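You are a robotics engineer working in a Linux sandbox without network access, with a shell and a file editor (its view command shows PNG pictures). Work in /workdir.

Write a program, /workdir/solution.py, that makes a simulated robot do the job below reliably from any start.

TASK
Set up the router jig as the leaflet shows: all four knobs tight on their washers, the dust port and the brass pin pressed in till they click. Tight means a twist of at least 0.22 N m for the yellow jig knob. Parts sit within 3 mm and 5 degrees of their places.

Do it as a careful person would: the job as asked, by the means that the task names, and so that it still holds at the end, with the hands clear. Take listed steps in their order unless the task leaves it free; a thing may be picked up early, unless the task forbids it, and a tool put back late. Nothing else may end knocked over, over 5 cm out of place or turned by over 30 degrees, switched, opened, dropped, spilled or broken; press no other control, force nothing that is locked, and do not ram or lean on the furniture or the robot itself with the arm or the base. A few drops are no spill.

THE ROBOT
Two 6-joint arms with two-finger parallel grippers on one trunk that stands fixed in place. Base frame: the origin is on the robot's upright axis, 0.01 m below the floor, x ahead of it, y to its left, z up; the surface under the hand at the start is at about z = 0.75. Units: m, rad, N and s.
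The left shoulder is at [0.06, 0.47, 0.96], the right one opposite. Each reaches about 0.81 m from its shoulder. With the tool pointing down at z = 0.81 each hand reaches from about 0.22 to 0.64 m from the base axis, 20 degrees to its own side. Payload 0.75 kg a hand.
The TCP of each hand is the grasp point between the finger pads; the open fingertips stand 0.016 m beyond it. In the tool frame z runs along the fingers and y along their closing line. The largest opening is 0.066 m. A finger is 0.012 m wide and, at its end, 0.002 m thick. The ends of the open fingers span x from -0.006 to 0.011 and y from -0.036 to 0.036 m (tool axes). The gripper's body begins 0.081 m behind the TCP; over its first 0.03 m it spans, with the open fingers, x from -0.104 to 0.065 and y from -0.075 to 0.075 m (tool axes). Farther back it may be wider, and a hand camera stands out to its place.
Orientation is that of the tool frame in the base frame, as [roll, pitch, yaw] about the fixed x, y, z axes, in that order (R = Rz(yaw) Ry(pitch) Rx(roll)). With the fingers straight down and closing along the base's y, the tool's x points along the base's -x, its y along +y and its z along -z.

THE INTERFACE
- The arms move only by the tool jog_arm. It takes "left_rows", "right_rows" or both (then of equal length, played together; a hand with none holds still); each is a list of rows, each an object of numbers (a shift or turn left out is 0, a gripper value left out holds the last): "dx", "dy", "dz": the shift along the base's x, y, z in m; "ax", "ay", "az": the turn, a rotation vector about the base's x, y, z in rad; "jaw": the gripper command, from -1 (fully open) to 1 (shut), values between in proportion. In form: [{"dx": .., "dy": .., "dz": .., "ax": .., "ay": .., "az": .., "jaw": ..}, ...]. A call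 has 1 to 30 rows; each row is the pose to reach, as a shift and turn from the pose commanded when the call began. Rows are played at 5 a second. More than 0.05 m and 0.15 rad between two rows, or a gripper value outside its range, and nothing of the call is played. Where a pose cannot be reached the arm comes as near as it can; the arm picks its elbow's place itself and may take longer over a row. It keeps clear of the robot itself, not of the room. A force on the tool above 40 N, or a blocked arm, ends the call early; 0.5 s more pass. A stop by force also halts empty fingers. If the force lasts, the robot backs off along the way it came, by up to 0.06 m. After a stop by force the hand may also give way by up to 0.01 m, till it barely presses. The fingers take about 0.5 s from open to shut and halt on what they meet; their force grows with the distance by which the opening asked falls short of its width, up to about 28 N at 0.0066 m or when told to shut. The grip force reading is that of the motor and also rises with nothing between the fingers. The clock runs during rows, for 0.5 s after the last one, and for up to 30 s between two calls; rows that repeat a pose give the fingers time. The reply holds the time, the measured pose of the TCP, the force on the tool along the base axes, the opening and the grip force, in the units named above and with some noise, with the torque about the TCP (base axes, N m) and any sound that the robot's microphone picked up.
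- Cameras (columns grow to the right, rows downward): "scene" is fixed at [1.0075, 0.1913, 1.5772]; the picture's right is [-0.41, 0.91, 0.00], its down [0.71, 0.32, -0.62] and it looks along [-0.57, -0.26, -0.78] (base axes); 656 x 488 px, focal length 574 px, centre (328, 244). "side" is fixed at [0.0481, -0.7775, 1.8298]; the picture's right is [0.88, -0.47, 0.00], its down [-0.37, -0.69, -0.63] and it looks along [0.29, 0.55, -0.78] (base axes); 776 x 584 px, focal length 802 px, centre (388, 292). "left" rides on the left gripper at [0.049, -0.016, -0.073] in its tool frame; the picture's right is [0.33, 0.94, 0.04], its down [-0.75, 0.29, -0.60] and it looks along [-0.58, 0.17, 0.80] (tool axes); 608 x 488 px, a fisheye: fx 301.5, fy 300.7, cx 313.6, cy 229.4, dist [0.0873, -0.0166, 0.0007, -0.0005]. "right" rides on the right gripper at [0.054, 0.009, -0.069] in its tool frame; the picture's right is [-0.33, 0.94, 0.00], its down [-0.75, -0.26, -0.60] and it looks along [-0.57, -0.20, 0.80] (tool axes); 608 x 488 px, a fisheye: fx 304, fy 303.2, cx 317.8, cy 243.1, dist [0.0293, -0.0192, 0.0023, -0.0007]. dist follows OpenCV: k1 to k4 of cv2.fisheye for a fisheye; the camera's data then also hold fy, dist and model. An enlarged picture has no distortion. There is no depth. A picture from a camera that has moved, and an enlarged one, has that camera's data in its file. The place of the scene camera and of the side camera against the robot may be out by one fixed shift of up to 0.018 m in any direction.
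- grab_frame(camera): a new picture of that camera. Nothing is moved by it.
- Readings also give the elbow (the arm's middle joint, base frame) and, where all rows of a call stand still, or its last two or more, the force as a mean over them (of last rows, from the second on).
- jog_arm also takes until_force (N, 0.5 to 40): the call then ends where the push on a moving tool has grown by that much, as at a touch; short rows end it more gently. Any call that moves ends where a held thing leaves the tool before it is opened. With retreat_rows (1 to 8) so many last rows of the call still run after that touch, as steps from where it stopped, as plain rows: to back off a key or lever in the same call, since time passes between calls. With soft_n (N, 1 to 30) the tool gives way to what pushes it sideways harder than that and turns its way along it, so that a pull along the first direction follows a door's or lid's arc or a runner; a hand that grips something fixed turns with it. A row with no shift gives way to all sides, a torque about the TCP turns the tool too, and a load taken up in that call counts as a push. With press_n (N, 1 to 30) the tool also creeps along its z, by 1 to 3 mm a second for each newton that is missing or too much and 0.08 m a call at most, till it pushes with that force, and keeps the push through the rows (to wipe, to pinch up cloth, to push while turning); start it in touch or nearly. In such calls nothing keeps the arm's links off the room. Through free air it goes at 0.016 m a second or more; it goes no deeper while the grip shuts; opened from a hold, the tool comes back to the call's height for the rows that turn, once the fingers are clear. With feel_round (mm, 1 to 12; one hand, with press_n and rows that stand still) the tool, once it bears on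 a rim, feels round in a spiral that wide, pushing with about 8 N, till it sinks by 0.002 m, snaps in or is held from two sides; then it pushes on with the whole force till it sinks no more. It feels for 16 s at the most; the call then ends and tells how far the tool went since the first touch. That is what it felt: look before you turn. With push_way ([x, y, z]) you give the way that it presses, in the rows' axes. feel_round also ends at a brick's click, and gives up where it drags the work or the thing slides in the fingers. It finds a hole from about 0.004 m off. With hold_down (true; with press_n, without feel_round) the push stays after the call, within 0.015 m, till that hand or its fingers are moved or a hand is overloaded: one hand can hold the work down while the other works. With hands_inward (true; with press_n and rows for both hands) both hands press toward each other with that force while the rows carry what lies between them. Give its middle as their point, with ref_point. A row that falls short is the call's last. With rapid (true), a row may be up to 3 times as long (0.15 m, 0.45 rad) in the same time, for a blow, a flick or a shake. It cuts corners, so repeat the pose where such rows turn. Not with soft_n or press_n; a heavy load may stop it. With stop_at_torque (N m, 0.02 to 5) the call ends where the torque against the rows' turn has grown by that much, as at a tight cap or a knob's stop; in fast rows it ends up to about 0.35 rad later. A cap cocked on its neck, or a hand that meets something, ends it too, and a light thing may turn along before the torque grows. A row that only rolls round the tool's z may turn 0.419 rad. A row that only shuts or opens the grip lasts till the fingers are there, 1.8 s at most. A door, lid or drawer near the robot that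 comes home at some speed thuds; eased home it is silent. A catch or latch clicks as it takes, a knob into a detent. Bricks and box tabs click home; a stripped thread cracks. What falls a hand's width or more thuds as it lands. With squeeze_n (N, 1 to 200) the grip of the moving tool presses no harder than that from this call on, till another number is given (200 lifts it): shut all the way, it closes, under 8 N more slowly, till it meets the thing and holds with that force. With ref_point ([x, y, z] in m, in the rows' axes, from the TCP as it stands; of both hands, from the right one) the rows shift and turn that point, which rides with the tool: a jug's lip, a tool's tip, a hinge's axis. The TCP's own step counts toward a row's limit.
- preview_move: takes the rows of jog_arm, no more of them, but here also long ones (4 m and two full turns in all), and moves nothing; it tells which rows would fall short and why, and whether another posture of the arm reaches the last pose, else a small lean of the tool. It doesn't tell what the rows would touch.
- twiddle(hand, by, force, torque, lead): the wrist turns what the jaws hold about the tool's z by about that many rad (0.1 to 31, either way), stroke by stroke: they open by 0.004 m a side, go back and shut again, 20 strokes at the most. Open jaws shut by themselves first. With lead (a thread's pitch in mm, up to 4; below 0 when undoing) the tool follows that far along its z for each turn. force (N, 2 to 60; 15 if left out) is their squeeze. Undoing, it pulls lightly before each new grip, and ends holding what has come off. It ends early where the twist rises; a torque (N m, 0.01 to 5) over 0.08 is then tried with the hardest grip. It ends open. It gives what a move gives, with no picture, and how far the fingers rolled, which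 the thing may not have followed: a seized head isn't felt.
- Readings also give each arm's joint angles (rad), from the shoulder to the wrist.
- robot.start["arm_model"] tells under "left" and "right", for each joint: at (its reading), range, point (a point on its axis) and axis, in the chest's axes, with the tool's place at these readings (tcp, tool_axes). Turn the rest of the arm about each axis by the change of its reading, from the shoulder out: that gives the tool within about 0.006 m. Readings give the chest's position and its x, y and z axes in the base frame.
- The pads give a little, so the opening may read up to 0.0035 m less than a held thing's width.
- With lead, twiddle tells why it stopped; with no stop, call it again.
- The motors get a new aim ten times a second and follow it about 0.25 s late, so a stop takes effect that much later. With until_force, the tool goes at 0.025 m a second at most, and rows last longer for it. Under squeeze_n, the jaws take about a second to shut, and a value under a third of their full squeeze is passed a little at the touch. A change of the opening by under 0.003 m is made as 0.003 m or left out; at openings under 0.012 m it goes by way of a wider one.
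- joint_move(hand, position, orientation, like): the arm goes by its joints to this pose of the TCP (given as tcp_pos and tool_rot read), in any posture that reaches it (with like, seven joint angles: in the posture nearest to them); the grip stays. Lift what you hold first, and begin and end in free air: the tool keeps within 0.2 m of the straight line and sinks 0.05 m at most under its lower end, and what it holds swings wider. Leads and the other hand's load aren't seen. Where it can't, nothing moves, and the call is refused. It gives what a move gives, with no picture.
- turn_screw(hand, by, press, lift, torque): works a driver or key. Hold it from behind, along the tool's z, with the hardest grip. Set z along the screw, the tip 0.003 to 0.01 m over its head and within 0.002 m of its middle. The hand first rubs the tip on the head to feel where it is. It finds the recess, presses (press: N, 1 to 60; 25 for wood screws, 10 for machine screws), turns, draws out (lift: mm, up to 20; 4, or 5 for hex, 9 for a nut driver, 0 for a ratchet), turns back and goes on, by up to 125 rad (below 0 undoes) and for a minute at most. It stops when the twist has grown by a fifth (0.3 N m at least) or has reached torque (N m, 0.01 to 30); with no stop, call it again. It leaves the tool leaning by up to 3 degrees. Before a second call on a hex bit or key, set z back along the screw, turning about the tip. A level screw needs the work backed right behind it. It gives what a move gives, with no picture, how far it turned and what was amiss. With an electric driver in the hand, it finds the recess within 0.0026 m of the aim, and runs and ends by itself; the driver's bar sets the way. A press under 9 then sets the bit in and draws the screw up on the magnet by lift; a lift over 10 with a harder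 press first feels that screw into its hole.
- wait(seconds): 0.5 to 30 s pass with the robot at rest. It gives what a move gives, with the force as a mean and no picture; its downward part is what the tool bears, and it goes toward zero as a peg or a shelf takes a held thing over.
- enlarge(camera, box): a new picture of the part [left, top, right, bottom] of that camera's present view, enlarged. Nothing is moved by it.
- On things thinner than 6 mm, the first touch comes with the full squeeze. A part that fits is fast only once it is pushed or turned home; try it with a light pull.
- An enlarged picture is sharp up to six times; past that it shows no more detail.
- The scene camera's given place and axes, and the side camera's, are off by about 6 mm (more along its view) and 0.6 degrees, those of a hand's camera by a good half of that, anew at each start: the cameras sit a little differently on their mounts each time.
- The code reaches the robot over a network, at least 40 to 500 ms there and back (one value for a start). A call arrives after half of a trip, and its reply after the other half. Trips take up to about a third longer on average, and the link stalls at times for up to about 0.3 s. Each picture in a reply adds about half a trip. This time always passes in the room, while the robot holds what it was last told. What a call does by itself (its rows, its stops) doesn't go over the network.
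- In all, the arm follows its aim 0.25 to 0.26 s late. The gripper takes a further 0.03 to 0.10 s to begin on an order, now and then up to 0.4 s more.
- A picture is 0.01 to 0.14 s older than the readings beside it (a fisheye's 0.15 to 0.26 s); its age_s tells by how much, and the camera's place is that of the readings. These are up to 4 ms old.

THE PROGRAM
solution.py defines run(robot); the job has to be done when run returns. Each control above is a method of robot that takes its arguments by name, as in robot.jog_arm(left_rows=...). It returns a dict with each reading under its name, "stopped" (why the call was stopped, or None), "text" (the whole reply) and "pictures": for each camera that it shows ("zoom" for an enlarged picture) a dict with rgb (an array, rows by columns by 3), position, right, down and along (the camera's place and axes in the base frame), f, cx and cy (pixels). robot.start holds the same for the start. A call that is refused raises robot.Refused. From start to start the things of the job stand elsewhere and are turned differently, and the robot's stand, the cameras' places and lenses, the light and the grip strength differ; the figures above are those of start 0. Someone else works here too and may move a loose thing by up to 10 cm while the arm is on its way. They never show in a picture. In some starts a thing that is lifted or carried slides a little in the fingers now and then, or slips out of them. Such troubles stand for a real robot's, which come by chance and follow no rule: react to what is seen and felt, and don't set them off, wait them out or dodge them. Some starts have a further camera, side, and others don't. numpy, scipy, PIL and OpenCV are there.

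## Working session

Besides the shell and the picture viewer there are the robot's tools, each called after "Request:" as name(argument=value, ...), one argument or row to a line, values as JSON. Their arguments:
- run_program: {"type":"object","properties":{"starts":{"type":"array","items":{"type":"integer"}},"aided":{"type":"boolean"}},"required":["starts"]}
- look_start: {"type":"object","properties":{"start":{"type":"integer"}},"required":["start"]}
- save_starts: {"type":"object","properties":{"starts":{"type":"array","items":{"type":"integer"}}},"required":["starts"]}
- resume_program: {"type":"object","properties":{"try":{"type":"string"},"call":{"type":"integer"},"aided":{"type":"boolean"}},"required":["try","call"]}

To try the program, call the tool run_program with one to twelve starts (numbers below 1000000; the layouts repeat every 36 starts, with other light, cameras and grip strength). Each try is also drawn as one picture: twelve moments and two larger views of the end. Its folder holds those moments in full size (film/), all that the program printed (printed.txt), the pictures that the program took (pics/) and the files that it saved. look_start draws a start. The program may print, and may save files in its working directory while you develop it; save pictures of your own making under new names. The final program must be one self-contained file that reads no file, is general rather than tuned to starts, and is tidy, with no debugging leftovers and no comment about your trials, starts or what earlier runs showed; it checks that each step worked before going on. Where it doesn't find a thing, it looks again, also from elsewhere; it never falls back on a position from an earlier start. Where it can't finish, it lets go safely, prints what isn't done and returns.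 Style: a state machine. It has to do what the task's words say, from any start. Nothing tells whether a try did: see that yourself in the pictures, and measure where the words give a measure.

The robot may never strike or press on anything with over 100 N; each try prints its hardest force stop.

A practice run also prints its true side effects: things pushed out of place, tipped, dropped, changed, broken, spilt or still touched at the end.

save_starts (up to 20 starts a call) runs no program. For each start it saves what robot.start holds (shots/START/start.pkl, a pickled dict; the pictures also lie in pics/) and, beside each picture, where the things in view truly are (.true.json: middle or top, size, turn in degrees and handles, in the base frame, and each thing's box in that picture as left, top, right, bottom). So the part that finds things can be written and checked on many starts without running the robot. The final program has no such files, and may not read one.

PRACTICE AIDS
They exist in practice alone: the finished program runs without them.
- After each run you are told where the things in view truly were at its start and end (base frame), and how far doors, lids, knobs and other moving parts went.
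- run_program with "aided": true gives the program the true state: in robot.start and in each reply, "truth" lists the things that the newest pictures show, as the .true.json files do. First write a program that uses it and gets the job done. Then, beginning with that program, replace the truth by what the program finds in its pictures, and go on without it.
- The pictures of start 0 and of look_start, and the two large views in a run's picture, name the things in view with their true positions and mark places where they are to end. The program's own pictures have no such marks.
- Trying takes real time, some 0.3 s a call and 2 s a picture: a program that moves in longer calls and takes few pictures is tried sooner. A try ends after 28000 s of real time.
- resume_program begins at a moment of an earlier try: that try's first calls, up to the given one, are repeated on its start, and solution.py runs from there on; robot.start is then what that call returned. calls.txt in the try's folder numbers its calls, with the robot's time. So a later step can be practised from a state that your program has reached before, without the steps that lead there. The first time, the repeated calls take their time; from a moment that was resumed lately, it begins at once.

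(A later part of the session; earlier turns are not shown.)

View /workdir/runs/028_start166/film.png

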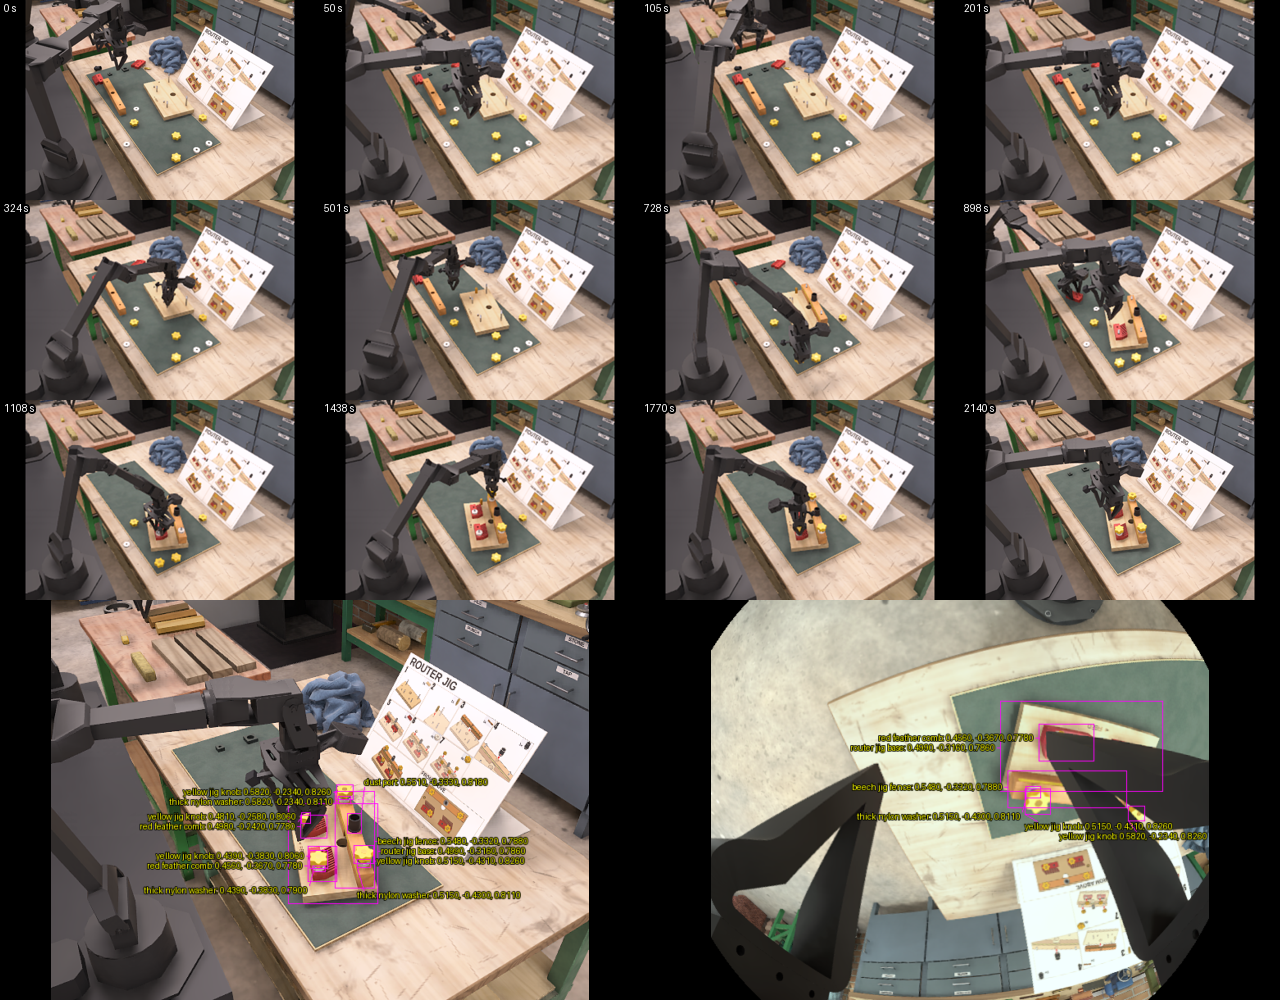

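View /workdir/runs/028_start152/film.png

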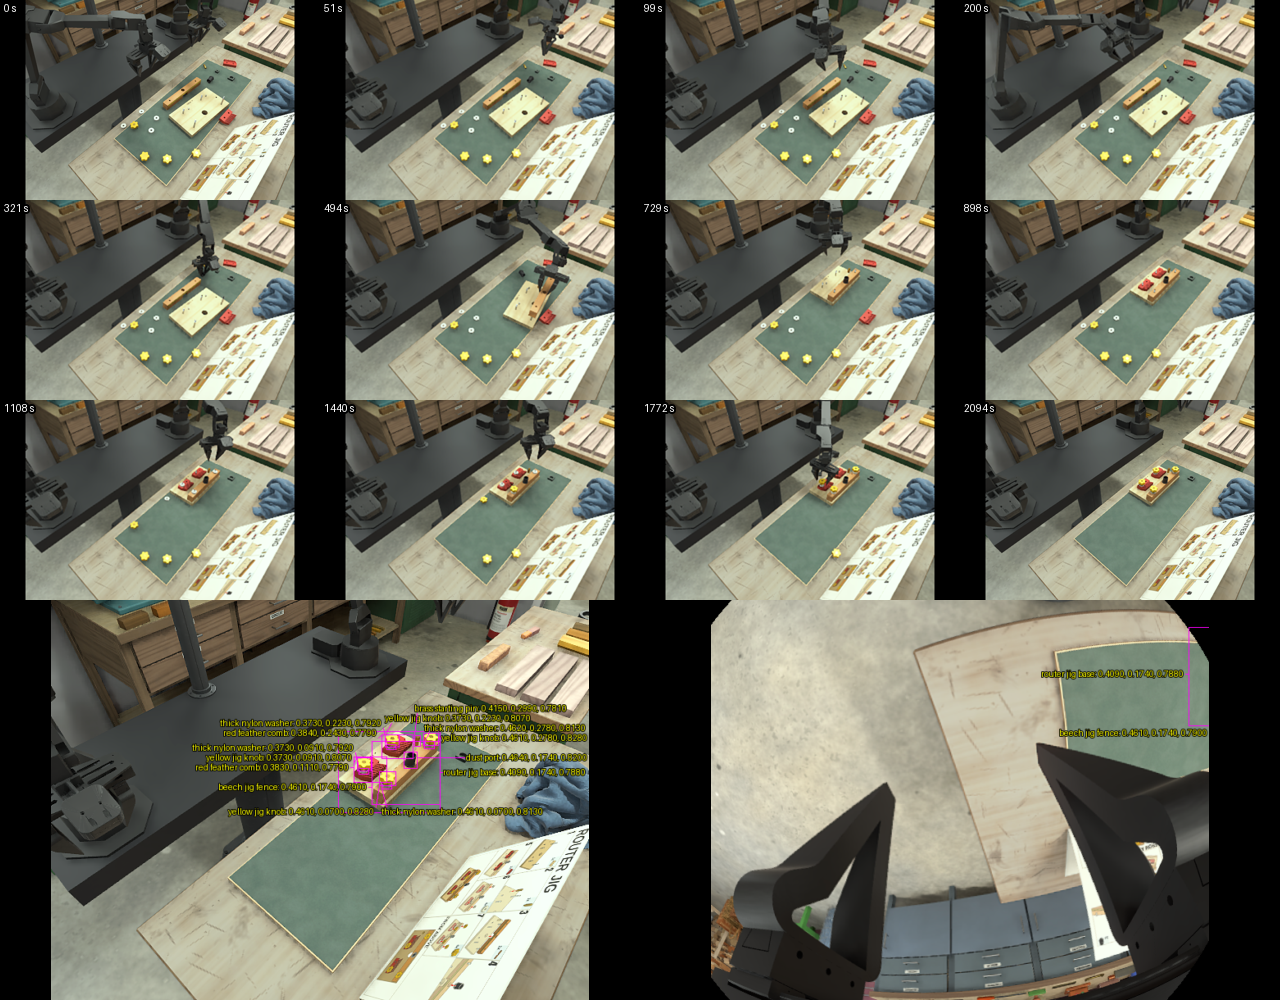

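View /workdir/runs/028_start163/film.png

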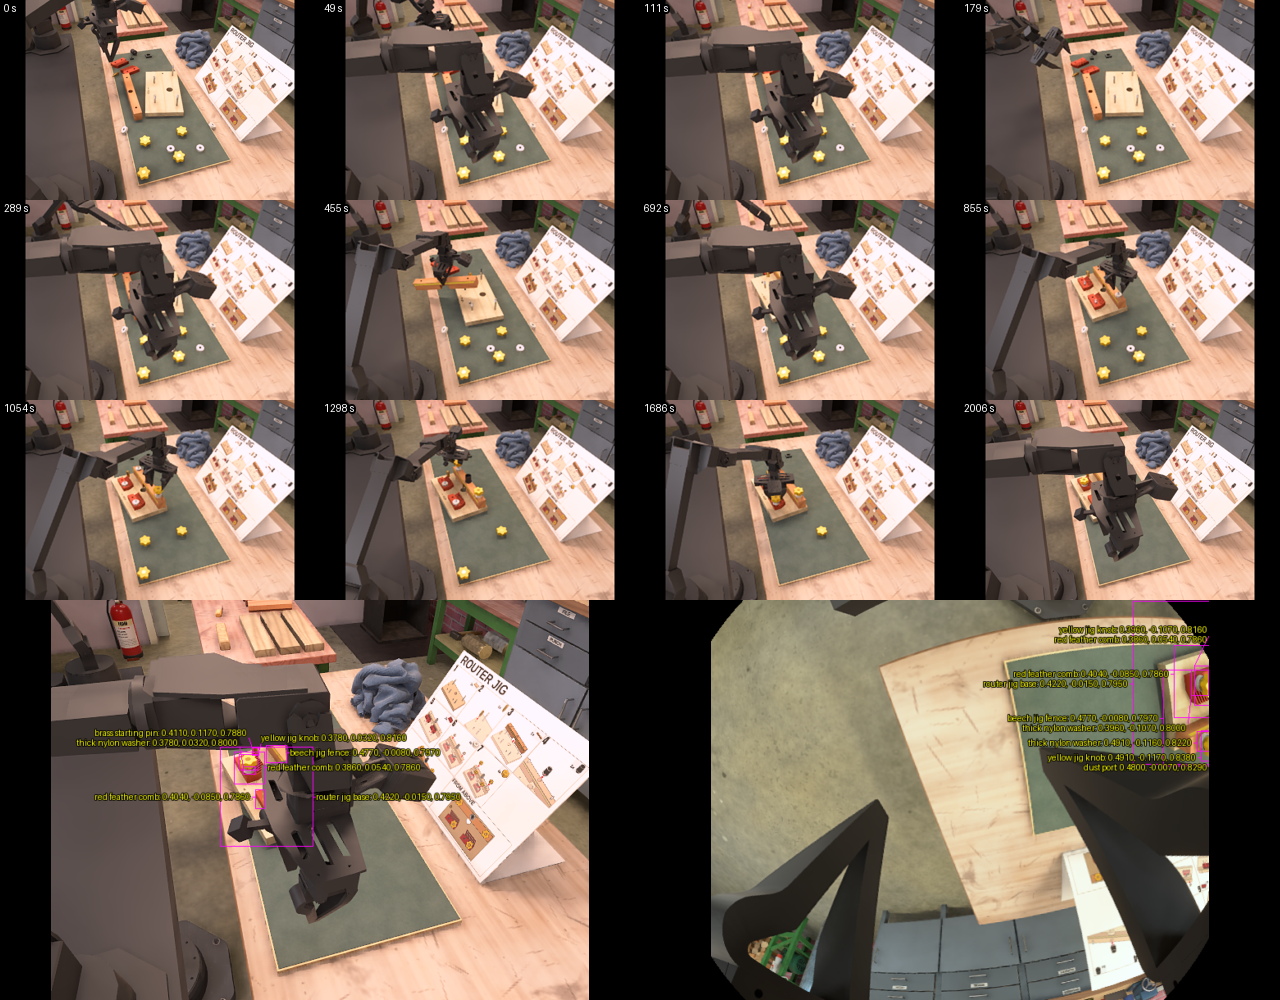

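```bash
cd /workdir && grep -n "^class \|^def \|    def " solution.py | sed -n '95,220p'; grep -n "PULL\|DRAW" solution.py
```

```text
794:def find_base(views, centre, scale):
805:def find_board(views, base, scale, hiding):
839:class Chain:
842:    def __init__(self, shoulder):
846:    def frames(self, q):
858:    def tool(self, q):
861:    def jacobian(self, q, point):
865:    def joints(self, T):
881:class Setback(Exception):
885:def camera_pose(picture):
890:class Arm:
893:    def __init__(self, robot, name):
905:    def note(self, reply):
913:    def offsets(self):
917:    def mount(self):
921:    def tool(self):
925:    def wound(self):
929:    def joints(self, T):
933:    def reaches(self, T, margin=0.0):
939:    def lag(self, q, ways):
946:    def resume(self):
951:    def anchor(self):
959:    def jog(self, steps, opening=None, **options):
971:    def play(self, aims, opening=None):
986:    def follow(self, path, opening=None):
1001:    def line_to(self, goal, stride, least=0):
1010:    def glide(self, goal, stride=0.012, opening=None):
1013:    def wiggle(self, goal, radius):
1021:    def ease(self, goal):
1035:    def trim(self, goal, point, tolerance=0.5 * MM, tries=3):
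1051:    def haul(self, tools):
1064:    def sink(self, goal):
1072:    def push(self, line, point, force):
1079:    def relax(self):
1086:    def roll(self, angle, pace, **options):
1096:    def grip(self, opening):
1102:    def pixels(self, points):
1110:    def field(self):
1114:    def look(self, points=None, pad=0.0):
1125:    def view(self, picture, reading, width):
1132:class Calibration:
1135:    def __init__(self, arms):
1142:    def see_fingers(self, arm, views):
1150:    def see_base(self, view, guess):
1159:    def solve(self):
1166:        def misses(x):
1199:def hand_points(opening_mm):
1201:    def outlines(levels, count):
1215:class Relief:
1220:    def __init__(self, floor, clouds):
1227:    def height(self, points, beside=0):
1235:    def room(self, tools, opening, load=None, wider=0):
1247:def raised(arm, T, rise):
1255:def travel(arm, goal, relief, load=None, opening=None):
1286:def viewpoints(arm, targets, distances, relief):
1307:def backdrop(front, points=np.zeros((0, 3))):
1318:def flanks(front, points):
1328:class Site:
1331:    def __init__(self, scale, board, base):
1342:    def table(self):
1345:    def shape(self, kind):
1348:    def goal(self, seat):
1351:    def points(self, part):
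1354:    def middle(self, kind, T):
1358:    def foot(self, kind, T):
1363:    def is_on_guide(self, kind, T):
1366:    def is_beyond_board(self, T):
1369:    def missing(self, kind):
1373:    def tread(self, kind, T):
1377:    def set_base(self, T):
1381:    def mounted(self):
1385:    def jig(self):
1393:    def bodies(self, without=()):
1404:    def solids(self, without=(), grow=MM):
1407:    def clouds(self, without=()):
1412:    def odds(self, variety):
1414:        def around(margin):
1423:    def add(self, kind, T):
1429:    def lose(self, part):
1433:    def relief(self, without=(), inset=0.0):
1441:    def grounded(self, kind, T, eye, without=()):
1458:def alike(T, sides):
1463:def settled(kind, T):
1470:def tool_costs(arm, tools, width, relief, rise=0.0):
1491:def pressing(site, arms, seat, spot, opening):
1509:class Move:
1519:class Planner:
1522:    def __init__(self, site, arms, part, seat=None, keep_off=()):
1528:    def costs(self, arm, tools, widths, rise=0.0):
1536:    def table(self, arm, poses, rise=0.0):
1541:    def goals(self):
1546:    def rests(self):
1569:    def onward(self):
1584:    def skewed(self, poses, yaw, roll):
1595:    def picks(self, T):
1604:    def any_picks(self, T):
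1609:    def moves(self, poses, skews, rests):
1621:    def drag(self, arm):
1639:    def hidden(self, arm, T, grasp):
1644:    def destination(self, arm, grasp, allow_seat=True):
1661:    def makeshift(self, arm, grasp):
1684:def in_frames(places, points):
1691:def overhang(site, places, points):
1697:def overreach(site, arms, places, seat):
1709:def place_of(T):
1713:def dragged(places, stud, shifts):
1722:class Pull:
1728:class Mover:
1731:    def __init__(self, site, arms, urgent, reaching, fixed):
1741:    def gaps(self, places):
1744:    def overhang(self, places):
1747:    def shortfall(self, places):
1751:    def grips(self, seat, places):
1770:    def plan(self):
1807:    def swept(self, pulls):
1823:def park(arm, relief):
1827:def face(arm, targets, distance, relief, variety=0):
1838:def patch(centre, half):
1842:def tour(arm, targets, relief, count):
1855:class Eyes:
1858:    def __init__(self, arms, site):
1864:    def use(self, arm):
1870:    def nearest_arm(self, point):
1874:    def held_pose(self):
1877:    def in_the_way(self, without=()):
1884:    def turns(self, kind, T, angles):
1681:PULL_STEP = 0.0125
1774:        ways = np.array([level(angle * DEG)[:2] for angle in range(0, 360, 15)]) * PULL_STEP
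1791:                cost = spent[:, None, None] + 1 + 0.012 * seat.spot[2] + 5 * PULL_STEP * np.arange(9)
2321:State = enum.Enum("State", "CALIBRATE SEARCH CHOOSE PULL DRAG TAKE CARRY PRESS TIGHTEN CHECK RECOVER FINISH END")
2444:                return State.PULL
```

```bash
cd /workdir && awk '$2>690 && $2<900' runs/028_start166/calls.txt | awk '{printf "%s:%s:%s  ", $1,$2,$4} END{print ""}'; ls runs/028_start166/pics | wc -l; ls runs/028_start166/pics | grep -v json | head -400 | tr '\n' ' ' | cut -c1-3000
```

```text
415:691.0:jog_arm  416:692.0:jog_arm  417:693.0:jog_arm  418:694.1:jog_arm  419:695.1:jog_arm  420:696.1:jog_arm  421:697.1:jog_arm  422:698.1:jog_arm  423:699.4:jog_arm  424:701.6:jog_arm  425:702.6:jog_arm  426:702.7:enlarge  427:703.0:enlarge  428:711.5:jog_arm  429:714.4:jog_arm  430:715.2:joint_move  431:715.3:enlarge  432:717.6:jog_arm  433:718.6:jog_arm  434:720.2:jog_arm  435:721.3:jog_arm  436:722.5:jog_arm  437:724.3:jog_arm  438:724.4:enlarge  439:728.2:jog_arm  440:729.0:joint_move  441:730.5:jog_arm  442:731.9:jog_arm  443:733.1:jog_arm  444:734.4:jog_arm  445:735.2:jog_arm  446:736.4:jog_arm  447:738.2:jog_arm  448:743.1:jog_arm  449:746.3:jog_arm  450:747.1:joint_move  451:747.2:enlarge  452:748.9:jog_arm  453:749.9:jog_arm  454:751.3:jog_arm  455:752.4:jog_arm  456:753.4:jog_arm  457:754.6:jog_arm  458:755.6:jog_arm  459:756.7:jog_arm  460:757.7:jog_arm  461:758.7:jog_arm  462:759.7:jog_arm  463:760.8:jog_arm  464:761.8:jog_arm  465:762.8:jog_arm  466:763.6:jog_arm  467:764.8:jog_arm  468:767.1:jog_arm  469:771.4:jog_arm  470:772.2:joint_move  471:772.3:enlarge  472:777.7:jog_arm  473:778.5:joint_move  474:783.2:jog_arm  475:784.0:joint_move  476:784.1:enlarge  477:786.8:jog_arm  478:787.8:jog_arm  479:789.2:jog_arm  480:790.3:jog_arm  481:791.3:jog_arm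  482:792.3:jog_arm  483:793.4:jog_arm  484:795.1:jog_arm  485:797.0:jog_arm  486:797.1:enlarge  487:801.6:jog_arm  488:802.5:joint_move  489:803.9:jog_arm  490:805.3:jog_arm  491:806.6:jog_arm  492:807.4:jog_arm  493:808.8:jog_arm  494:810.6:jog_arm  495:814.6:jog_arm  496:817.6:jog_arm  497:818.4:joint_move  498:821.7:jog_arm  499:824.7:jog_arm  500:825.5:joint_move  501:825.6:enlarge  502:827.0:jog_arm  503:828.1:jog_arm  504:829.5:jog_arm  505:830.7:jog_arm  506:832.5:jog_arm  507:832.7:enlarge  508:837.2:jog_arm  509:841.2:jog_arm  510:842.0:joint_move  511:842.2:enlarge  512:842.4:enlarge  513:843.9:jog_arm  514:844.0:enlarge  515:845.2:jog_arm  516:846.2:jog_arm  517:847.2:jog_arm  518:848.3:jog_arm  519:849.3:jog_arm  520:851.9:jog_arm  521:852.0:enlarge  522:854.6:jog_arm  523:857.1:jog_arm  524:859.9:jog_arm  525:862.5:jog_arm  526:862.6:enlarge  527:864.0:jog_arm  528:865.9:jog_arm  529:866.0:enlarge  530:866.4:enlarge  531:872.7:jog_arm  532:873.5:joint_move  533:876.8:jog_arm  534:880.0:jog_arm  535:880.9:joint_move  536:881.0:enlarge  537:882.4:jog_arm  538:884.0:jog_arm  539:885.0:jog_arm  540:886.0:jog_arm  541:887.2:jog_arm  542:889.1:jog_arm  543:889.2:enlarge  544:894.4:jog_arm  545:895.2:joint_move  546:896.7:jog_arm  547:898.1:jog_arm  548:899.5:jog_arm  
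578
000_left.png 000_right.png 000_scene.png 000_side.png 013_zoom.png 014_zoom.png 019_zoom.png 020_zoom.png 024_zoom.png 025_zoom.png 029_zoom.png 033_zoom.png 037_zoom.png 040_zoom.png 044_zoom.png 048_zoom.png 052_zoom.png 056_zoom.png 060_zoom.png 063_zoom.png 070_zoom.png 071_zoom.png 074_zoom.png 075_zoom.png 079_zoom.png 080_zoom.png 085_zoom.png 089_zoom.png 094_zoom.png 099_zoom.png 1003_zoom.png 1004_zoom.png 1018_zoom.png 1019_zoom.png 1032_zoom.png 1033_zoom.png 1042_zoom.png 1043_zoom.png 104_zoom.png 1058_zoom.png 1059_zoom.png 1068_zoom.png 1069_zoom.png 107_zoom.png 1082_zoom.png 1083_zoom.png 1099_zoom.png 1100_zoom.png 1125_zoom.png 1126_zoom.png 112_zoom.png 1130_zoom.png 1138_zoom.png 1141_zoom.png 1142_zoom.png 1144_zoom.png 1152_zoom.png 1155_zoom.png 1156_zoom.png 1161_zoom.png 1162_zoom.png 1171_zoom.png 1172_zoom.png 117_zoom.png 1186_zoom.png 1187_zoom.png 1198_zoom.png 1199_zoom.png 1207_zoom.png 1208_zoom.png 1223_zoom.png 1224_zoom.png 122_zoom.png 1232_zoom.png 1233_zoom.png 1242_zoom.png 1243_zoom.png 1253_zoom.png 1254_zoom.png 1273_zoom.png 1274_zoom.png 1278_zoom.png 127_zoom.png 1288_zoom.png 1292_zoom.png 1293_zoom.png 1295_zoom.png 1301_zoom.png 1303_zoom.png 1309_zoom.png 1312_zoom.png 1313_zoom.png 1317_zoom.png 1318_zoom.png 1327_zoom.png 1328_zoom.png 1341_zoom.png 1342_zoom.png 1350_zoom.png 1351_zoom.png 1359_zoom.png 135_zoom.png 1360_zoom.png 1369_zoom.png 136_zoom.png 1370_zoom.png 1378_zoom.png 1379_zoom.png 137_zoom.png 1389_zoom.png 138_zoom.png 1390_zoom.png 1407_zoom.png 1408_zoom.png 140_zoom.png 1432_zoom.png 1433_zoom.png 143_zoom.png 144_zoom.png 148_zoom.png 149_zoom.png 150_zoom.png 151_zoom.png 155_zoom.png 156_zoom.png 159_zoom.png 160_zoom.png 161_zoom.png 165_zoom.png 166_zoom.png 175_zoom.png 178_zoom.png 180_zoom.png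 181_zoom.png 188_zoom.png 191_zoom.png 192_zoom.png 195_zoom.png 217_zoom.png 224_zoom.png 233_zoom.png 254_zoom.png 260_zoom.png 263_zoom.png 264_zoom.png 268_zoom.png 273_zoom.png 278_zoom.png 279_zoom.png 281_zoom.png 290_zoom.png 293_zoom.png 294_zoom.png 298_zoom.png 299_zoom.png 317_zoom.png 318_zoom.png 323_zoom.png 335_zoom.png 340_zoom.png 341_zoom.png 343_zoom.png 353_zoom.png 359_zoom.png 363_zoom.png 364_zoom.png 370_zoom.png 379_zoom.png 395_zoom.png 398_zoom.png 407_zoom.png 411_zoom.png 412_zoom.png 414_zoom.png 426_zoom.png 430_zoom.png 431_zoom.png 434_zoom.png 435_zoom.png 444_zoom.png 445_zoom.png 474_zoom.png 475_zoom.png 479_zoom.png 486_zoom.png 500_zoom.png 521_zoom.png 526_zoom.png 536_zoom.png 552_zoom.png 558_zoom.png 562_zoom.png 563_zoom.png 565_zoom.png 573_zoom.png 578_zoom.png 581_zoom.png 582_zoom.png 588_zoom.png 595_zoom.png 612_zoom.png 621_zoom.png 624_zoom.png 625_zoom.png 627_zoom.png 638_zoom.png 643_zoom.png 646_zoom.png 647_zoom.png 651_zoom.png 659_zoom.png 662_zoom.png 663_zoom.png 665_zoom.png 676_zoom.png 679_zoom.png 682_zoom.png 683_zoom.png 686_zoom.png 692_zoom.png 695_zoom.png 696_zoom.png 698_zoom.png 701_zoom.png 705_zoom.p
```

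```bash
cd /workdir && sed -n 1678,1822p solution.py; sed -n 2321,2644p solution.py
```

```text
EASY_REACH = 0.565
LEEWAY = {PIN: (0, 0.06), FENCE: (0.12, 0), PORT: (0, 0.08), COMB: (0.1, 0), WASHER: (0, 0.06), KNOB: (0, 0)}
GYRATION = 0.11
PULL_STEP = 0.0125


def in_frames(places, points):
    """The points' x and y in each of the level frames given by x, y and yaw."""
    dx, dy = np.moveaxis(points[:, :2] - places[..., None, :2], -1, 0)
    cos, sin = np.cos(places[..., 2:]), np.sin(places[..., 2:])
    return np.stack([cos * dx + sin * dy, cos * dy - sin * dx], -1)


def overhang(site, places, points):
    """How far these points of the base stand out over each of the board's four edges."""
    points = apply(inv(site.board) @ flat(places * [1, 1, 0], places[..., 2]), points)[..., :2]
    return np.concatenate([points, -points], -1).max(-2) - np.tile(site.shape(BOARD).corners.max(0)[:2], 2)


def overreach(site, arms, places, seat):
    """How far a seat lies beyond easy reach, or beyond the board's support, with the base at these places.

    A leaning hand gains some reach: along the base for the long parts, any way for the round ones."""
    along, around = LEEWAY[seat.kind]
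    shoulders = in_frames(places, np.array([arm.chain.shoulder for arm in arms]))
    spot = np.array(seat.spot) * site.unit
    offsets = np.maximum(np.abs(shoulders - spot[:2]) - [along, 0], 0)
    unborne = overhang(site, places, spot[None]).max(-1) + 0.008
    return np.maximum(lengths(offsets).min(-1) - around - EASY_REACH, 0) + 3 * np.maximum(unborne, 0)


def place_of(T):
    return np.array([T[0, 3], T[1, 3], heading(T[:, 0])])


def dragged(places, stud, shifts):
    """Where the base gets to when one of its studs is drawn by a small shift."""
    lever = (spin(EZ, places[..., 2]) @ np.r_[stud, 0])[..., :2]
    across = lever[..., ::-1] * [-1, 1]
    turn = (across * shifts).sum(-1, keepdims=True) / (GYRATION ** 2 + stud @ stud)
    return places + np.concatenate([shifts - turn * across, turn], -1)


@dataclass
class Pull:
    """One pull at a stud: the base's places on the way."""
    seat: Seat
    places: np.ndarray


class Mover:
    """Finds a few pulls at the studs that bring the seats within reach, and the parts that are in the way."""

    def __init__(self, site, arms, urgent, reaching, fixed):
        self.site, self.arms, self.urgent, self.reaching = site, arms, urgent, reaching
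        self.half = site.shape(BASE).corners.max(0)[:2]
        self.start = place_of(site.base)
        clouds = [site.points(part) for part in site.loose]
        self.things = [points[::len(points) // 40 + 1] for points in clouds] + site.clouds()[:2]
        self.tolls = np.array([1000 if p in fixed else 12 if p.kind is FENCE else 2.5 for p in site.loose] + [1000] * 2)
        self.margins = np.minimum(self.gaps(self.start) - 2 * MM, 0.012)
        self.overhang_limit = np.maximum(self.overhang(self.start) + 3 * MM, 0.008)

    def gaps(self, places):
        return np.stack([(np.abs(in_frames(places, points)) - self.half).max(-1).min(-1) for points in self.things], -1)

    def overhang(self, places):
        return overhang(self.site, places, self.site.shape(BASE).clouds[0][:4])

    def shortfall(self, places):
        return (500 * sum(overreach(self.site, self.reaching, places, seat) for seat in self.urgent)
                + 8 * sum(overreach(self.site, self.arms, places, seat) for seat in self.site.seats if not seat.done))

    def grips(self, seat, places):
        """The best arm and tool poses for holding this stud through these places; None if there are none."""
        site, relief = self.site, self.site.relief(without=[BASE])
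        while seat.under and not seat.under.part:
            seat = Seat(seat.kind, (*seat.spot[:2], seat.under.spot[2]), 0, seat.under.under)
        point = np.add(seat.spot, (0, 0, 4)) * site.unit
        frames, leans = spin(EZ, np.arange(0, 180, 15) * DEG), np.arange(-50, 51, 10) * DEG
        grasps = np.concatenate([pinches(point, frame, leans) for frame in frames])
        tools = flat(np.c_[places[:, :2], np.full(len(places), site.base[2, 3])], places[:, 2])[:, None] @ grasps
        options, askew = [], (1 - (tools[:, :, :3, 1] @ unit((tools[-1] - tools[0])[:, :3, 3].mean(0))) ** 2).mean(0)
        for arm in self.arms:
            first = tool_costs(arm, tools[0], 0.014, relief, rise=0.015)[0]
            last = tool_costs(arm, tools[-1], 0.014, Relief(0, [PLATFORM]), rise=0.015)[0]
            smooth = np.abs(arm.joints(tools[0]) - arm.joints(tools[-1])).max(1) < 1.5
            costs = np.where(smooth, first + last + 6 * askew, np.inf)
            options.append((costs.min(), arm, tools[:, costs.argmin()]))
        cost, arm, tools = min(options, key=lambda option: option[0])
        return (arm, tools) if np.isfinite(cost) else None

    def plan(self):
        """The pulls, and the parts that have to go before them."""
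        site = self.site
        studs = [s for s in site.seats if s.kind is KNOB and not s.part]
        ways = np.array([level(angle * DEG)[:2] for angle in range(0, 360, 15)]) * PULL_STEP
        shoulders = np.array([arm.chain.shoulder for arm in self.arms])
        beam = [(0.0, [], self.start, np.zeros(len(self.things), bool))]
        best = (self.shortfall(self.start) - 1, [], beam[0][3])
        for _ in range(3):
            spent, histories, starts, hits = (np.array(c) if k != 1 else c for k, c in enumerate(zip(*beam)))
            found = []
            for seat in studs:
                if not histories[0] and not self.grips(seat, starts):
                    continue
                stud, trail = np.array(seat.spot[:2]) * site.unit, [np.repeat(starts[:, None], len(ways), 1)]
                for _ in range(8):
                    trail.append(dragged(trail[-1], stud, ways))
                trail = np.stack(trail, 2)
                hit = np.logical_or.accumulate(self.gaps(trail) < self.margins, axis=2) | hits[:, None, None]
                held = np.maximum.accumulate(lengths(in_frames(trail, shoulders) - stud), axis=2).min(-1) < 0.7
                fair = held & np.logical_and.accumulate((self.overhang(trail) <= self.overhang_limit).all(-1), axis=2)
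                cost = spent[:, None, None] + 1 + 0.012 * seat.spot[2] + 5 * PULL_STEP * np.arange(9)
                total = np.where(fair, cost + hit @ self.tolls + self.shortfall(trail), np.inf)[..., 1:]
                for b, w, n in zip(*np.unravel_index(np.argsort(total, axis=None)[:300], total.shape)):
                    pulls = histories[b] + [Pull(seat, trail[b, w, :n + 2])]
                    found.append((total[b, w, n], cost[b, 0, n + 1], pulls, trail[b, w, n + 1], hit[b, w, n + 1]))
            distinct = {}
            for option in sorted(found, key=lambda option: option[0]):
                if option[0] < 900:
                    distinct.setdefault(tuple(np.round(option[3] / [0.025, 0.025, 0.15])), option)
            options = list(distinct.values())[:24]
            if not options:
                break
            best = min(best, (options[0][0], options[0][2], options[0][4]), key=lambda option: option[0])
            beam = [option[1:] for option in options]
        return best[1], [part for part, hit in zip(site.loose, best[2]) if hit]

    def swept(self, pulls):
        """The room that the base takes up during these pulls."""
        corners = lattice(*[(-h - 0.015, h + 0.015) for h in self.half], (1,))
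        return [apply(flat(place * [1, 1, 0], place[2]), corners) for pull in pulls for place in pull.places]


# ---------------------------------------------------------------- looking round

SHOWN = CLEAR = 0.55
ON_TABLE = doubt([6 * MM, 6 * MM, 3 * MM], [0.08, 0.08, 0.15])
IN_HAND = doubt([1.0 * MM, 0.4 * MM, 1.0 * MM], [0.03, 0.06, 0.02])
LEVEL = doubt([5 * MM, 5 * MM, 2 * MM], [0.003, 0.003, 0.03])
ON_GUIDE = doubt([0.7 * MM, 0.7 * MM, 3 * MM], [0.04, 0.04, 0.15])
STEADY = doubt([1.5 * MM, 1.5 * MM, 0.7 * MM], [0.002, 0.002, 0.005])


State = enum.Enum("State", "CALIBRATE SEARCH CHOOSE PULL DRAG TAKE CARRY PRESS TIGHTEN CHECK RECOVER FINISH END")


class Job:
    """Each state has a method of its name that does one step, checks it and returns the next state."""

    def __init__(self, robot):
        self.arms = [Arm(robot, "left"), Arm(robot, "right")]
        self.site = self.hands = None
        self.seat = self.planner = self.move = self.sweep = None
        self.stuck = []
        self.pulls = self.drags = self.searches = self.setbacks = self.clicks_before = 0

    def run(self, state=State.CALIBRATE):
        for steps in itertools.count():
            try:
                state = getattr(self, state.name.lower())()
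            except Exception as trouble:
                print(f"Setback in {state.name}: {trouble}")
                state = State.RECOVER
            if state is State.END:
                return
            if steps > 320:
                state = State.FINISH

    @property
    def clicks(self):
        return sum(arm.clicks for arm in self.arms)

    @property
    def relief(self):
        return self.site.relief() if self.site else Relief(0.87, [PLATFORM] + backdrop(flat([0.61, 0, WORK_CENTRE[2]])))

    def overview(self, arm, calibration):
        """Pictures of the arm's side of the table, and of further places till one shows the base; and its fit."""
        views, fingers = [], []
        for x, y in ((-0.06, 0.36), (0.0, 0.12), (-0.1, 0.0), (0.05, -0.15), (0.13, 0.03)):
            face(arm, patch(WORK_CENTRE + [x, -y * arm.chain.side, 0], 0.15), 0.38, self.relief, self.setbacks)
            views.append(arm.look())
            fingers.append(arm.look(apply(arm.tool, np.concatenate(finger_shape(WIDEST).clouds[::2])), 0.01))
            fit = find_base(views, WORK_CENTRE, calibration.scale) if len(views) > 2 else None
            if fit and fit.support > 0.7:
                calibration.see_fingers(arm, fingers)
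                return views, fit
        raise Setback(f"the base doesn't show to the {arm.name} camera")

    def calibrate(self):
        """Finds the base and the board, and by pictures of the base how each arm and camera truly stands."""
        calibration, relief, overviews = Calibration(self.arms), self.relief, []
        for arm in self.arms:
            park(arm, relief)
        for arm in self.arms:
            views, fit = self.overview(arm, calibration)
            base = flat(np.r_[fit.T[:2, 3], WORK_CENTRE[2] + BASE_HEIGHT * MM], heading(fit.T[:, 0]))
            shape = shape_of(BASE, calibration.scale)
            for tool in tour(arm, apply(base, shape.inner[::7]), relief, 10):
                travel(arm, tool, relief)
                calibration.see_base(arm.look(apply(base, shape.points), 0.035), base)
            park(arm, relief)
            overviews += views
        base = calibration.solve()
        overviews = [view.source[0].view(*view.source[1:]) for view in overviews]
        board = find_board(overviews, base, calibration.scale, shape.solids.at(base, 2 * MM))
        if board.support < 0.35:
            raise Setback("the parts board doesn't show")
        self.site = Site(calibration.scale, board.T, base)
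        self.hands = Hands(self.arms, self.site)
        return State.SEARCH

    def search(self):
        """Looks for a part that got lost, else for all that are missing; in each sweep from elsewhere."""
        site = self.site
        lost, site.lost = site.lost, None
        kinds = [lost.kind] if lost else PARTS
        for sweep in range(3):
            variety = sweep + 3 * self.searches * (sweep > 0)
            across = (-0.1, 0.1) if sweep != 1 else (-0.17, 0.0, 0.17)
            spots = list(apply(site.board, lattice(np.linspace(-0.36, 0.36, 4 + sweep % 2), across, (0,))))
            spots.sort(key=lambda spot: spot[1])
            if lost:
                here = np.r_[lost.T[:2, 3], site.board[2, 3]]
                spots = sorted(spots + [here], key=lambda spot: norm(spot - here))[:3 + 4 * sweep]
            if sweep and self.seat:
                spots += [site.base[:3, 3] + EZ * (sweep - 1) * 0.028]
            doubtful = [(1, lost.kind, lost.T)] if lost else []
            for spot in spots:
                if any(map(site.missing, kinds)):
                    with contextlib.suppress(Setback):
                        doubtful += self.hands.scan(kinds, spot, variety)
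            for _, kind, T in sorted(doubtful, key=lambda sighting: -sighting[0])[:10]:
                if site.missing(kind):
                    with contextlib.suppress(Setback):
                        self.hands.confirm(kind, T, variety)
            if not any(map(site.missing, kinds)):
                return State.CHOOSE
        self.searches += 1
        return State.CHOOSE

    def plan(self, parts, seat=None, keep_off=(), picks=Planner.picks):
        """Settles on the easiest way to take one of the parts to the seat, or out of the way."""
        options = []
        for part in parts:
            planner = Planner(self.site, self.arms, part, seat, keep_off)
            moves = picks(planner, part.T)
            if moves:
                move = moves[min(5 * max(part.failures + part.takes // 2 - 1, 0), len(moves) - 1)]
                options.append((move.cost + 3 * part.failures, planner, move))
        if options:
            _, self.planner, self.move = min(options, key=lambda option: option[0])
        return bool(options)

    def draw_nearer(self, seats, arms):
        """The next state on the way to having these seats within these arms' reach; None if moving is of no use."""
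        mover = Mover(self.site, self.arms, seats, arms, self.stuck)
        pulls, parts = mover.plan() if self.pulls < 14 else ([], [])
        if parts and self.plan(parts, keep_off=mover.swept(pulls)):
            return State.TAKE
        if parts:
            self.stuck += parts
            return State.CHOOSE
        for length in range(len(pulls[0].places) if pulls else 0, 1, -1):
            self.sweep = mover.grips(pulls[0].seat, pulls[0].places[:length])
            if self.sweep:
                return State.PULL
        return None

    def choose(self):
        """Decides what the next seat needs."""
        site = self.site
        todo = [seat for seat in site.seats if not seat.done]
        if not todo:
            return State.FINISH
        self.seat = seat = todo[0]
        if seat.part:
            return State.CHECK
        parts = [part for part in site.loose if part.kind is seat.kind]
        if not parts:
            return State.SEARCH if self.searches < 4 else State.FINISH
        most_tried = max(parts, key=lambda part: part.takes)
        if most_tried.takes > 3 and not seat.arm:
            seat.arm = self.hands.nearest_arm(most_tried.T[:3, 3])
        first = [s for s in todo if s.kind in (PIN, FENCE)]
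        urgent, arms = ([seat], [seat.arm]) if seat.arm else (first or todo, self.arms)
        beyond = [overreach(site, arms, place_of(site.base), s) for s in ([seat] if seat.kind is PORT else urgent)]
        state = self.draw_nearer(urgent, arms) if max(beyond) > 0.012 else None
        if state or self.plan(parts, seat):
            return state or State.TAKE
        part = min(parts, key=lambda part: part.failures)
        if seat.setbacks:
            state = self.clear_round(parts) or self.make_way(part, todo)
        if not state:
            site.lose(part)
            raise Setback(f"as the {seat.kind.name} seems to lie, there is no way to bring it to its place")
        return state

    def clear_round(self, parts):
        """The state that takes a close neighbour of one of these parts away; None if there is none to take."""
        site = self.site
        for part in parts:
            middle = site.middle(part.kind, part.T)
            gaps = [(lengths(site.points(other) - middle).min(), other) for other in site.loose if other is not part]
            for gap, neighbour in sorted(gaps, key=lambda pair: pair[0]):
                if gap < 0.1 and self.plan([neighbour], keep_off=[ring(circle(0.11, middle[:2]), 1)]):
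                    return State.TAKE
        return None

    def make_way(self, part, todo):
        """The state that moves the part or the base so that the one can get to the other; None if nothing helps."""
        seat = self.seat
        near, far = sorted(self.arms, key=lambda arm: norm(arm.chain.shoulder - part.T[:3, 3]))
        self.planner = Planner(self.site, self.arms, part, seat)
        within_grasp = self.planner.any_picks(part.T)
        self.sweep = None if within_grasp or self.drags > 5 else self.planner.drag(near)
        state = State.DRAG if self.sweep else None if seat.arm else self.draw_nearer(todo, self.arms)
        if not state:
            seat.arm = near if within_grasp else far
            state = self.draw_nearer([seat], [seat.arm])
        if not state and part.takes < 6 and self.plan([part], seat, picks=Planner.any_picks):
            return State.TAKE
        return state

    def pull(self):
        self.pulls += 1
        self.hands.pull(*self.sweep)
        return State.CHOOSE

    def drag(self):
        self.drags += 1
        self.hands.drag(self.planner.part, *self.sweep)
        self.site.lose(self.planner.part)
        return State.SEARCH

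    def take(self):
        part, move = self.planner.part, self.move
        middle = self.site.middle(part.kind, part.T)
        part.failures += 1
        change = self.hands.approach(part, move)
        as_planned = norm((apply(change, middle) - middle)[:2]) < 7 * MM and norm(rotvec(change)) < 0.15
        if part.failures < 4 and not (as_planned and move.arm.reaches(change @ move.T @ move.grasp, -RESERVE / 2)):
            return State.CHOOSE
        self.hands.take(part, move, change)
        part.failures -= 1
        part.takes += 1
        return State.CARRY

    def carry(self):
        """Takes the held part to its seat, or to a place from which it can be taken better."""
        hands, seat = self.hands, self.seat
        T, opening, final = self.planner.destination(hands.arm, hands.grasp)
        if not final:
            hands.put(T, opening)
            return State.SEARCH if self.site.lost else State.CHOOSE
        self.clicks_before = self.clicks
        hands.insert(seat, T)
        seat.part = hands.release(opening)
        self.site.loose.remove(seat.part)
        hands.rise()
        return State.CHECK

    def press(self):
        self.hands.press(self.seat)
        self.seat.fast = True
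        return State.CHECK

    def tighten(self):
        hands, seat = self.hands, self.seat
        top = self.site.goal(seat)[:3, 3] + EZ * 0.06
        hands.use(min(self.arms, key=lambda arm: norm(arm.chain.shoulder - top)))
        hands.go(pose(top, DOWN), KNOB_OPENING)
        for _ in range(14):
            seat.fast = hands.stroke(hands.regrip(seat))
            hands.arm.grip(KNOB_OPENING)
            if seat.fast:
                hands.rise()
                return State.CHECK
        raise Setback("the knob doesn't get tight")

    def check(self):
        """Looks whether the part sits in its place, and what it still needs."""
        hands, seat, kind = self.hands, self.seat, self.seat.kind
        fastening = State.PRESS if kind.crown else State.TIGHTEN if kind is KNOB else None
        sightings = []
        for variety in range(4):
            if variety:
                targets = apply(self.site.goal(seat), self.site.shape(kind).inner[::5])
                face(hands.arm, targets, 0.2, self.relief, variety + seat.setbacks)
            T = hands.inspect(seat)
            if T is None:
                continue
            if fastening and not seat.fast:
                return fastening
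            if self.is_home(T):
                seat.done = True
                print(f"The {kind.name} is in its place.")
                return State.CHOOSE
            sightings.append(T)
            if fastening or len(sightings) > 1:
                break
        seat.fast = False
        if not sightings:
            self.site.lose(seat.part)
            seat.part = None
            raise Setback(f"the {kind.name} is not in its place")
        if not fastening:
            self.site.loose.append(Part(kind, sightings[0]))
            seat.part = None
        raise Setback(f"the {kind.name} is not down yet")

    def is_home(self, T):
        """Tells whether a part at T is down in the seat; one that wasn't heard to click has to show it plainly."""
        height = self.hands.offset(self.seat, T)[2]
        if not self.seat.kind.crown:
            return height < (4 if self.seat.kind.sides == 1 else 2.2) * MM
        if self.clicks > self.clicks_before:
            return height < 3.5 * MM
        return height < 1.2 * MM and tilt_of(T) < 0.05 and self.seat.setbacks > 1

    def recover(self):
        """Gets clear after a setback, lays down what is held, and takes stock."""
        hands, seat = self.hands, self.seat
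        self.setbacks += 1
        if seat:
            seat.setbacks += 1
        if self.setbacks > (40 if hands else 3) or (seat and seat.setbacks > 12):
            return State.FINISH
        if not hands:
            return State.CALIBRATE
        if hands.part and hands.arm.width < 4 * MM:
            self.site.lose(hands.release(0.02))
        if hands.part:
            self.lay_down()
        else:
            hands.arm.grip(max(hands.arm.opening, hands.arm.width + 0.012))
            hands.rise(0.04)
        hands.find_base_again()
        return State.SEARCH if self.site.lost else State.CHOOSE

    def lay_down(self):
        """Sets the held part on the board: properly if that can be done, else as it lies in the fingers."""
        hands, part = self.hands, self.hands.part
        hands.lift()
        with contextlib.suppress(Setback):
            hands.see_held()
        part.failures += 1
        planner = Planner(self.site, self.arms, part, self.planner.seat)
        hands.put(*planner.destination(hands.arm, hands.grasp, allow_seat=False)[:2])

    def finish(self):
        """Lets go of what is held, clears the hands away and tells what isn't done."""
        steps = [functools.partial(park, arm, self.relief) for arm in self.arms]
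        if self.hands and self.hands.part:
            steps.insert(0, self.lay_down)
        for step in steps:
            try:
                step()
            except Exception as trouble:
                print(f"Setback in FINISH: {trouble}")
        undone = [seat.kind.name for seat in (self.site.seats if self.site else seats_in_order()) if not seat.done]
        print("Not done: " + ", ".join(undone) if undone else "The jig is set up.")
        return State.END


def run(robot):
    Job(robot).run()
```

```bash
cd /workdir && cmp solution.py runs/028_start167/solution.py && echo "solution.py is the file that was run"; for s in $(ls runs | grep -E '^0(24|27|28)_' | sed 's/.*start//'); do n=$(ls runs | grep -cE "start$s(\$|[^0-9])"); [ $n -gt 1 ] && echo "start $s: $(ls runs | grep -E "start$s(\$|[^0-9])" | tr '\n' ' ')"; done; echo "--"; cat runs/02[478]_*/printed.txt | grep -c "The jig is set up"; grep -H Setback runs/02[478]_*/printed.txt | sed 's#runs/##; s#/printed.txt##' | cut -c1-170
```

```text
solution.py is the file that was run
--
36
024_start111:Setback in CARRY: the left arm's move ended early: stopped in row 8 (left hand): the held thing left the tool; the commanded pose is now the measured one
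024_start121:Setback in TAKE: the brass pin is not where it was
024_start123:Setback in CARRY: the right arm's move ended early: stopped in row 12 (right hand): the held thing left the tool; the commanded pose is now the measured one
024_start129:Setback in TAKE: the washer is not where it was
027_start169:Setback in TAKE: the left arm's move ended early: stopped in row 6 (left hand): the held thing left the tool; the commanded pose is now the measured one
027_start170:Setback in CHECK: the comb is not down yet
027_start170:Setback in TAKE: the fingers missed the comb
027_start170:Setback in TAKE: the comb is not where it was
027_start170:Setback in TAKE: the washer is not where it was
027_start171:Setback in TAKE: the washer is not where it was
027_start173:Setback in TAKE: the washer is not where it was
027_start174:Setback in CHOOSE: as the knob seems to lie, there is no way to bring it to its place
027_start176:Setback in TAKE: the washer is not where it was
027_start178:Setback in TAKE: the brass pin is not where it was
028_start145:Setback in TAKE: the washer is not where it was
028_start146:Setback in TAKE: the comb is not where it was
028_start152:Setback in PULL: the left arm's move ended early: stopped in row 2 (left hand): the held thing left the tool; the commanded pose is now the measured one
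028_start152:Setback in CHOOSE: as the comb seems to lie, there is no way to bring it to its place
028_start163:Setback in TAKE: the knob is not where it was
028_start164:Setback in TAKE: the dust port is not where it was
028_start166:Setback in TAKE: the brass pin is not where it was
```

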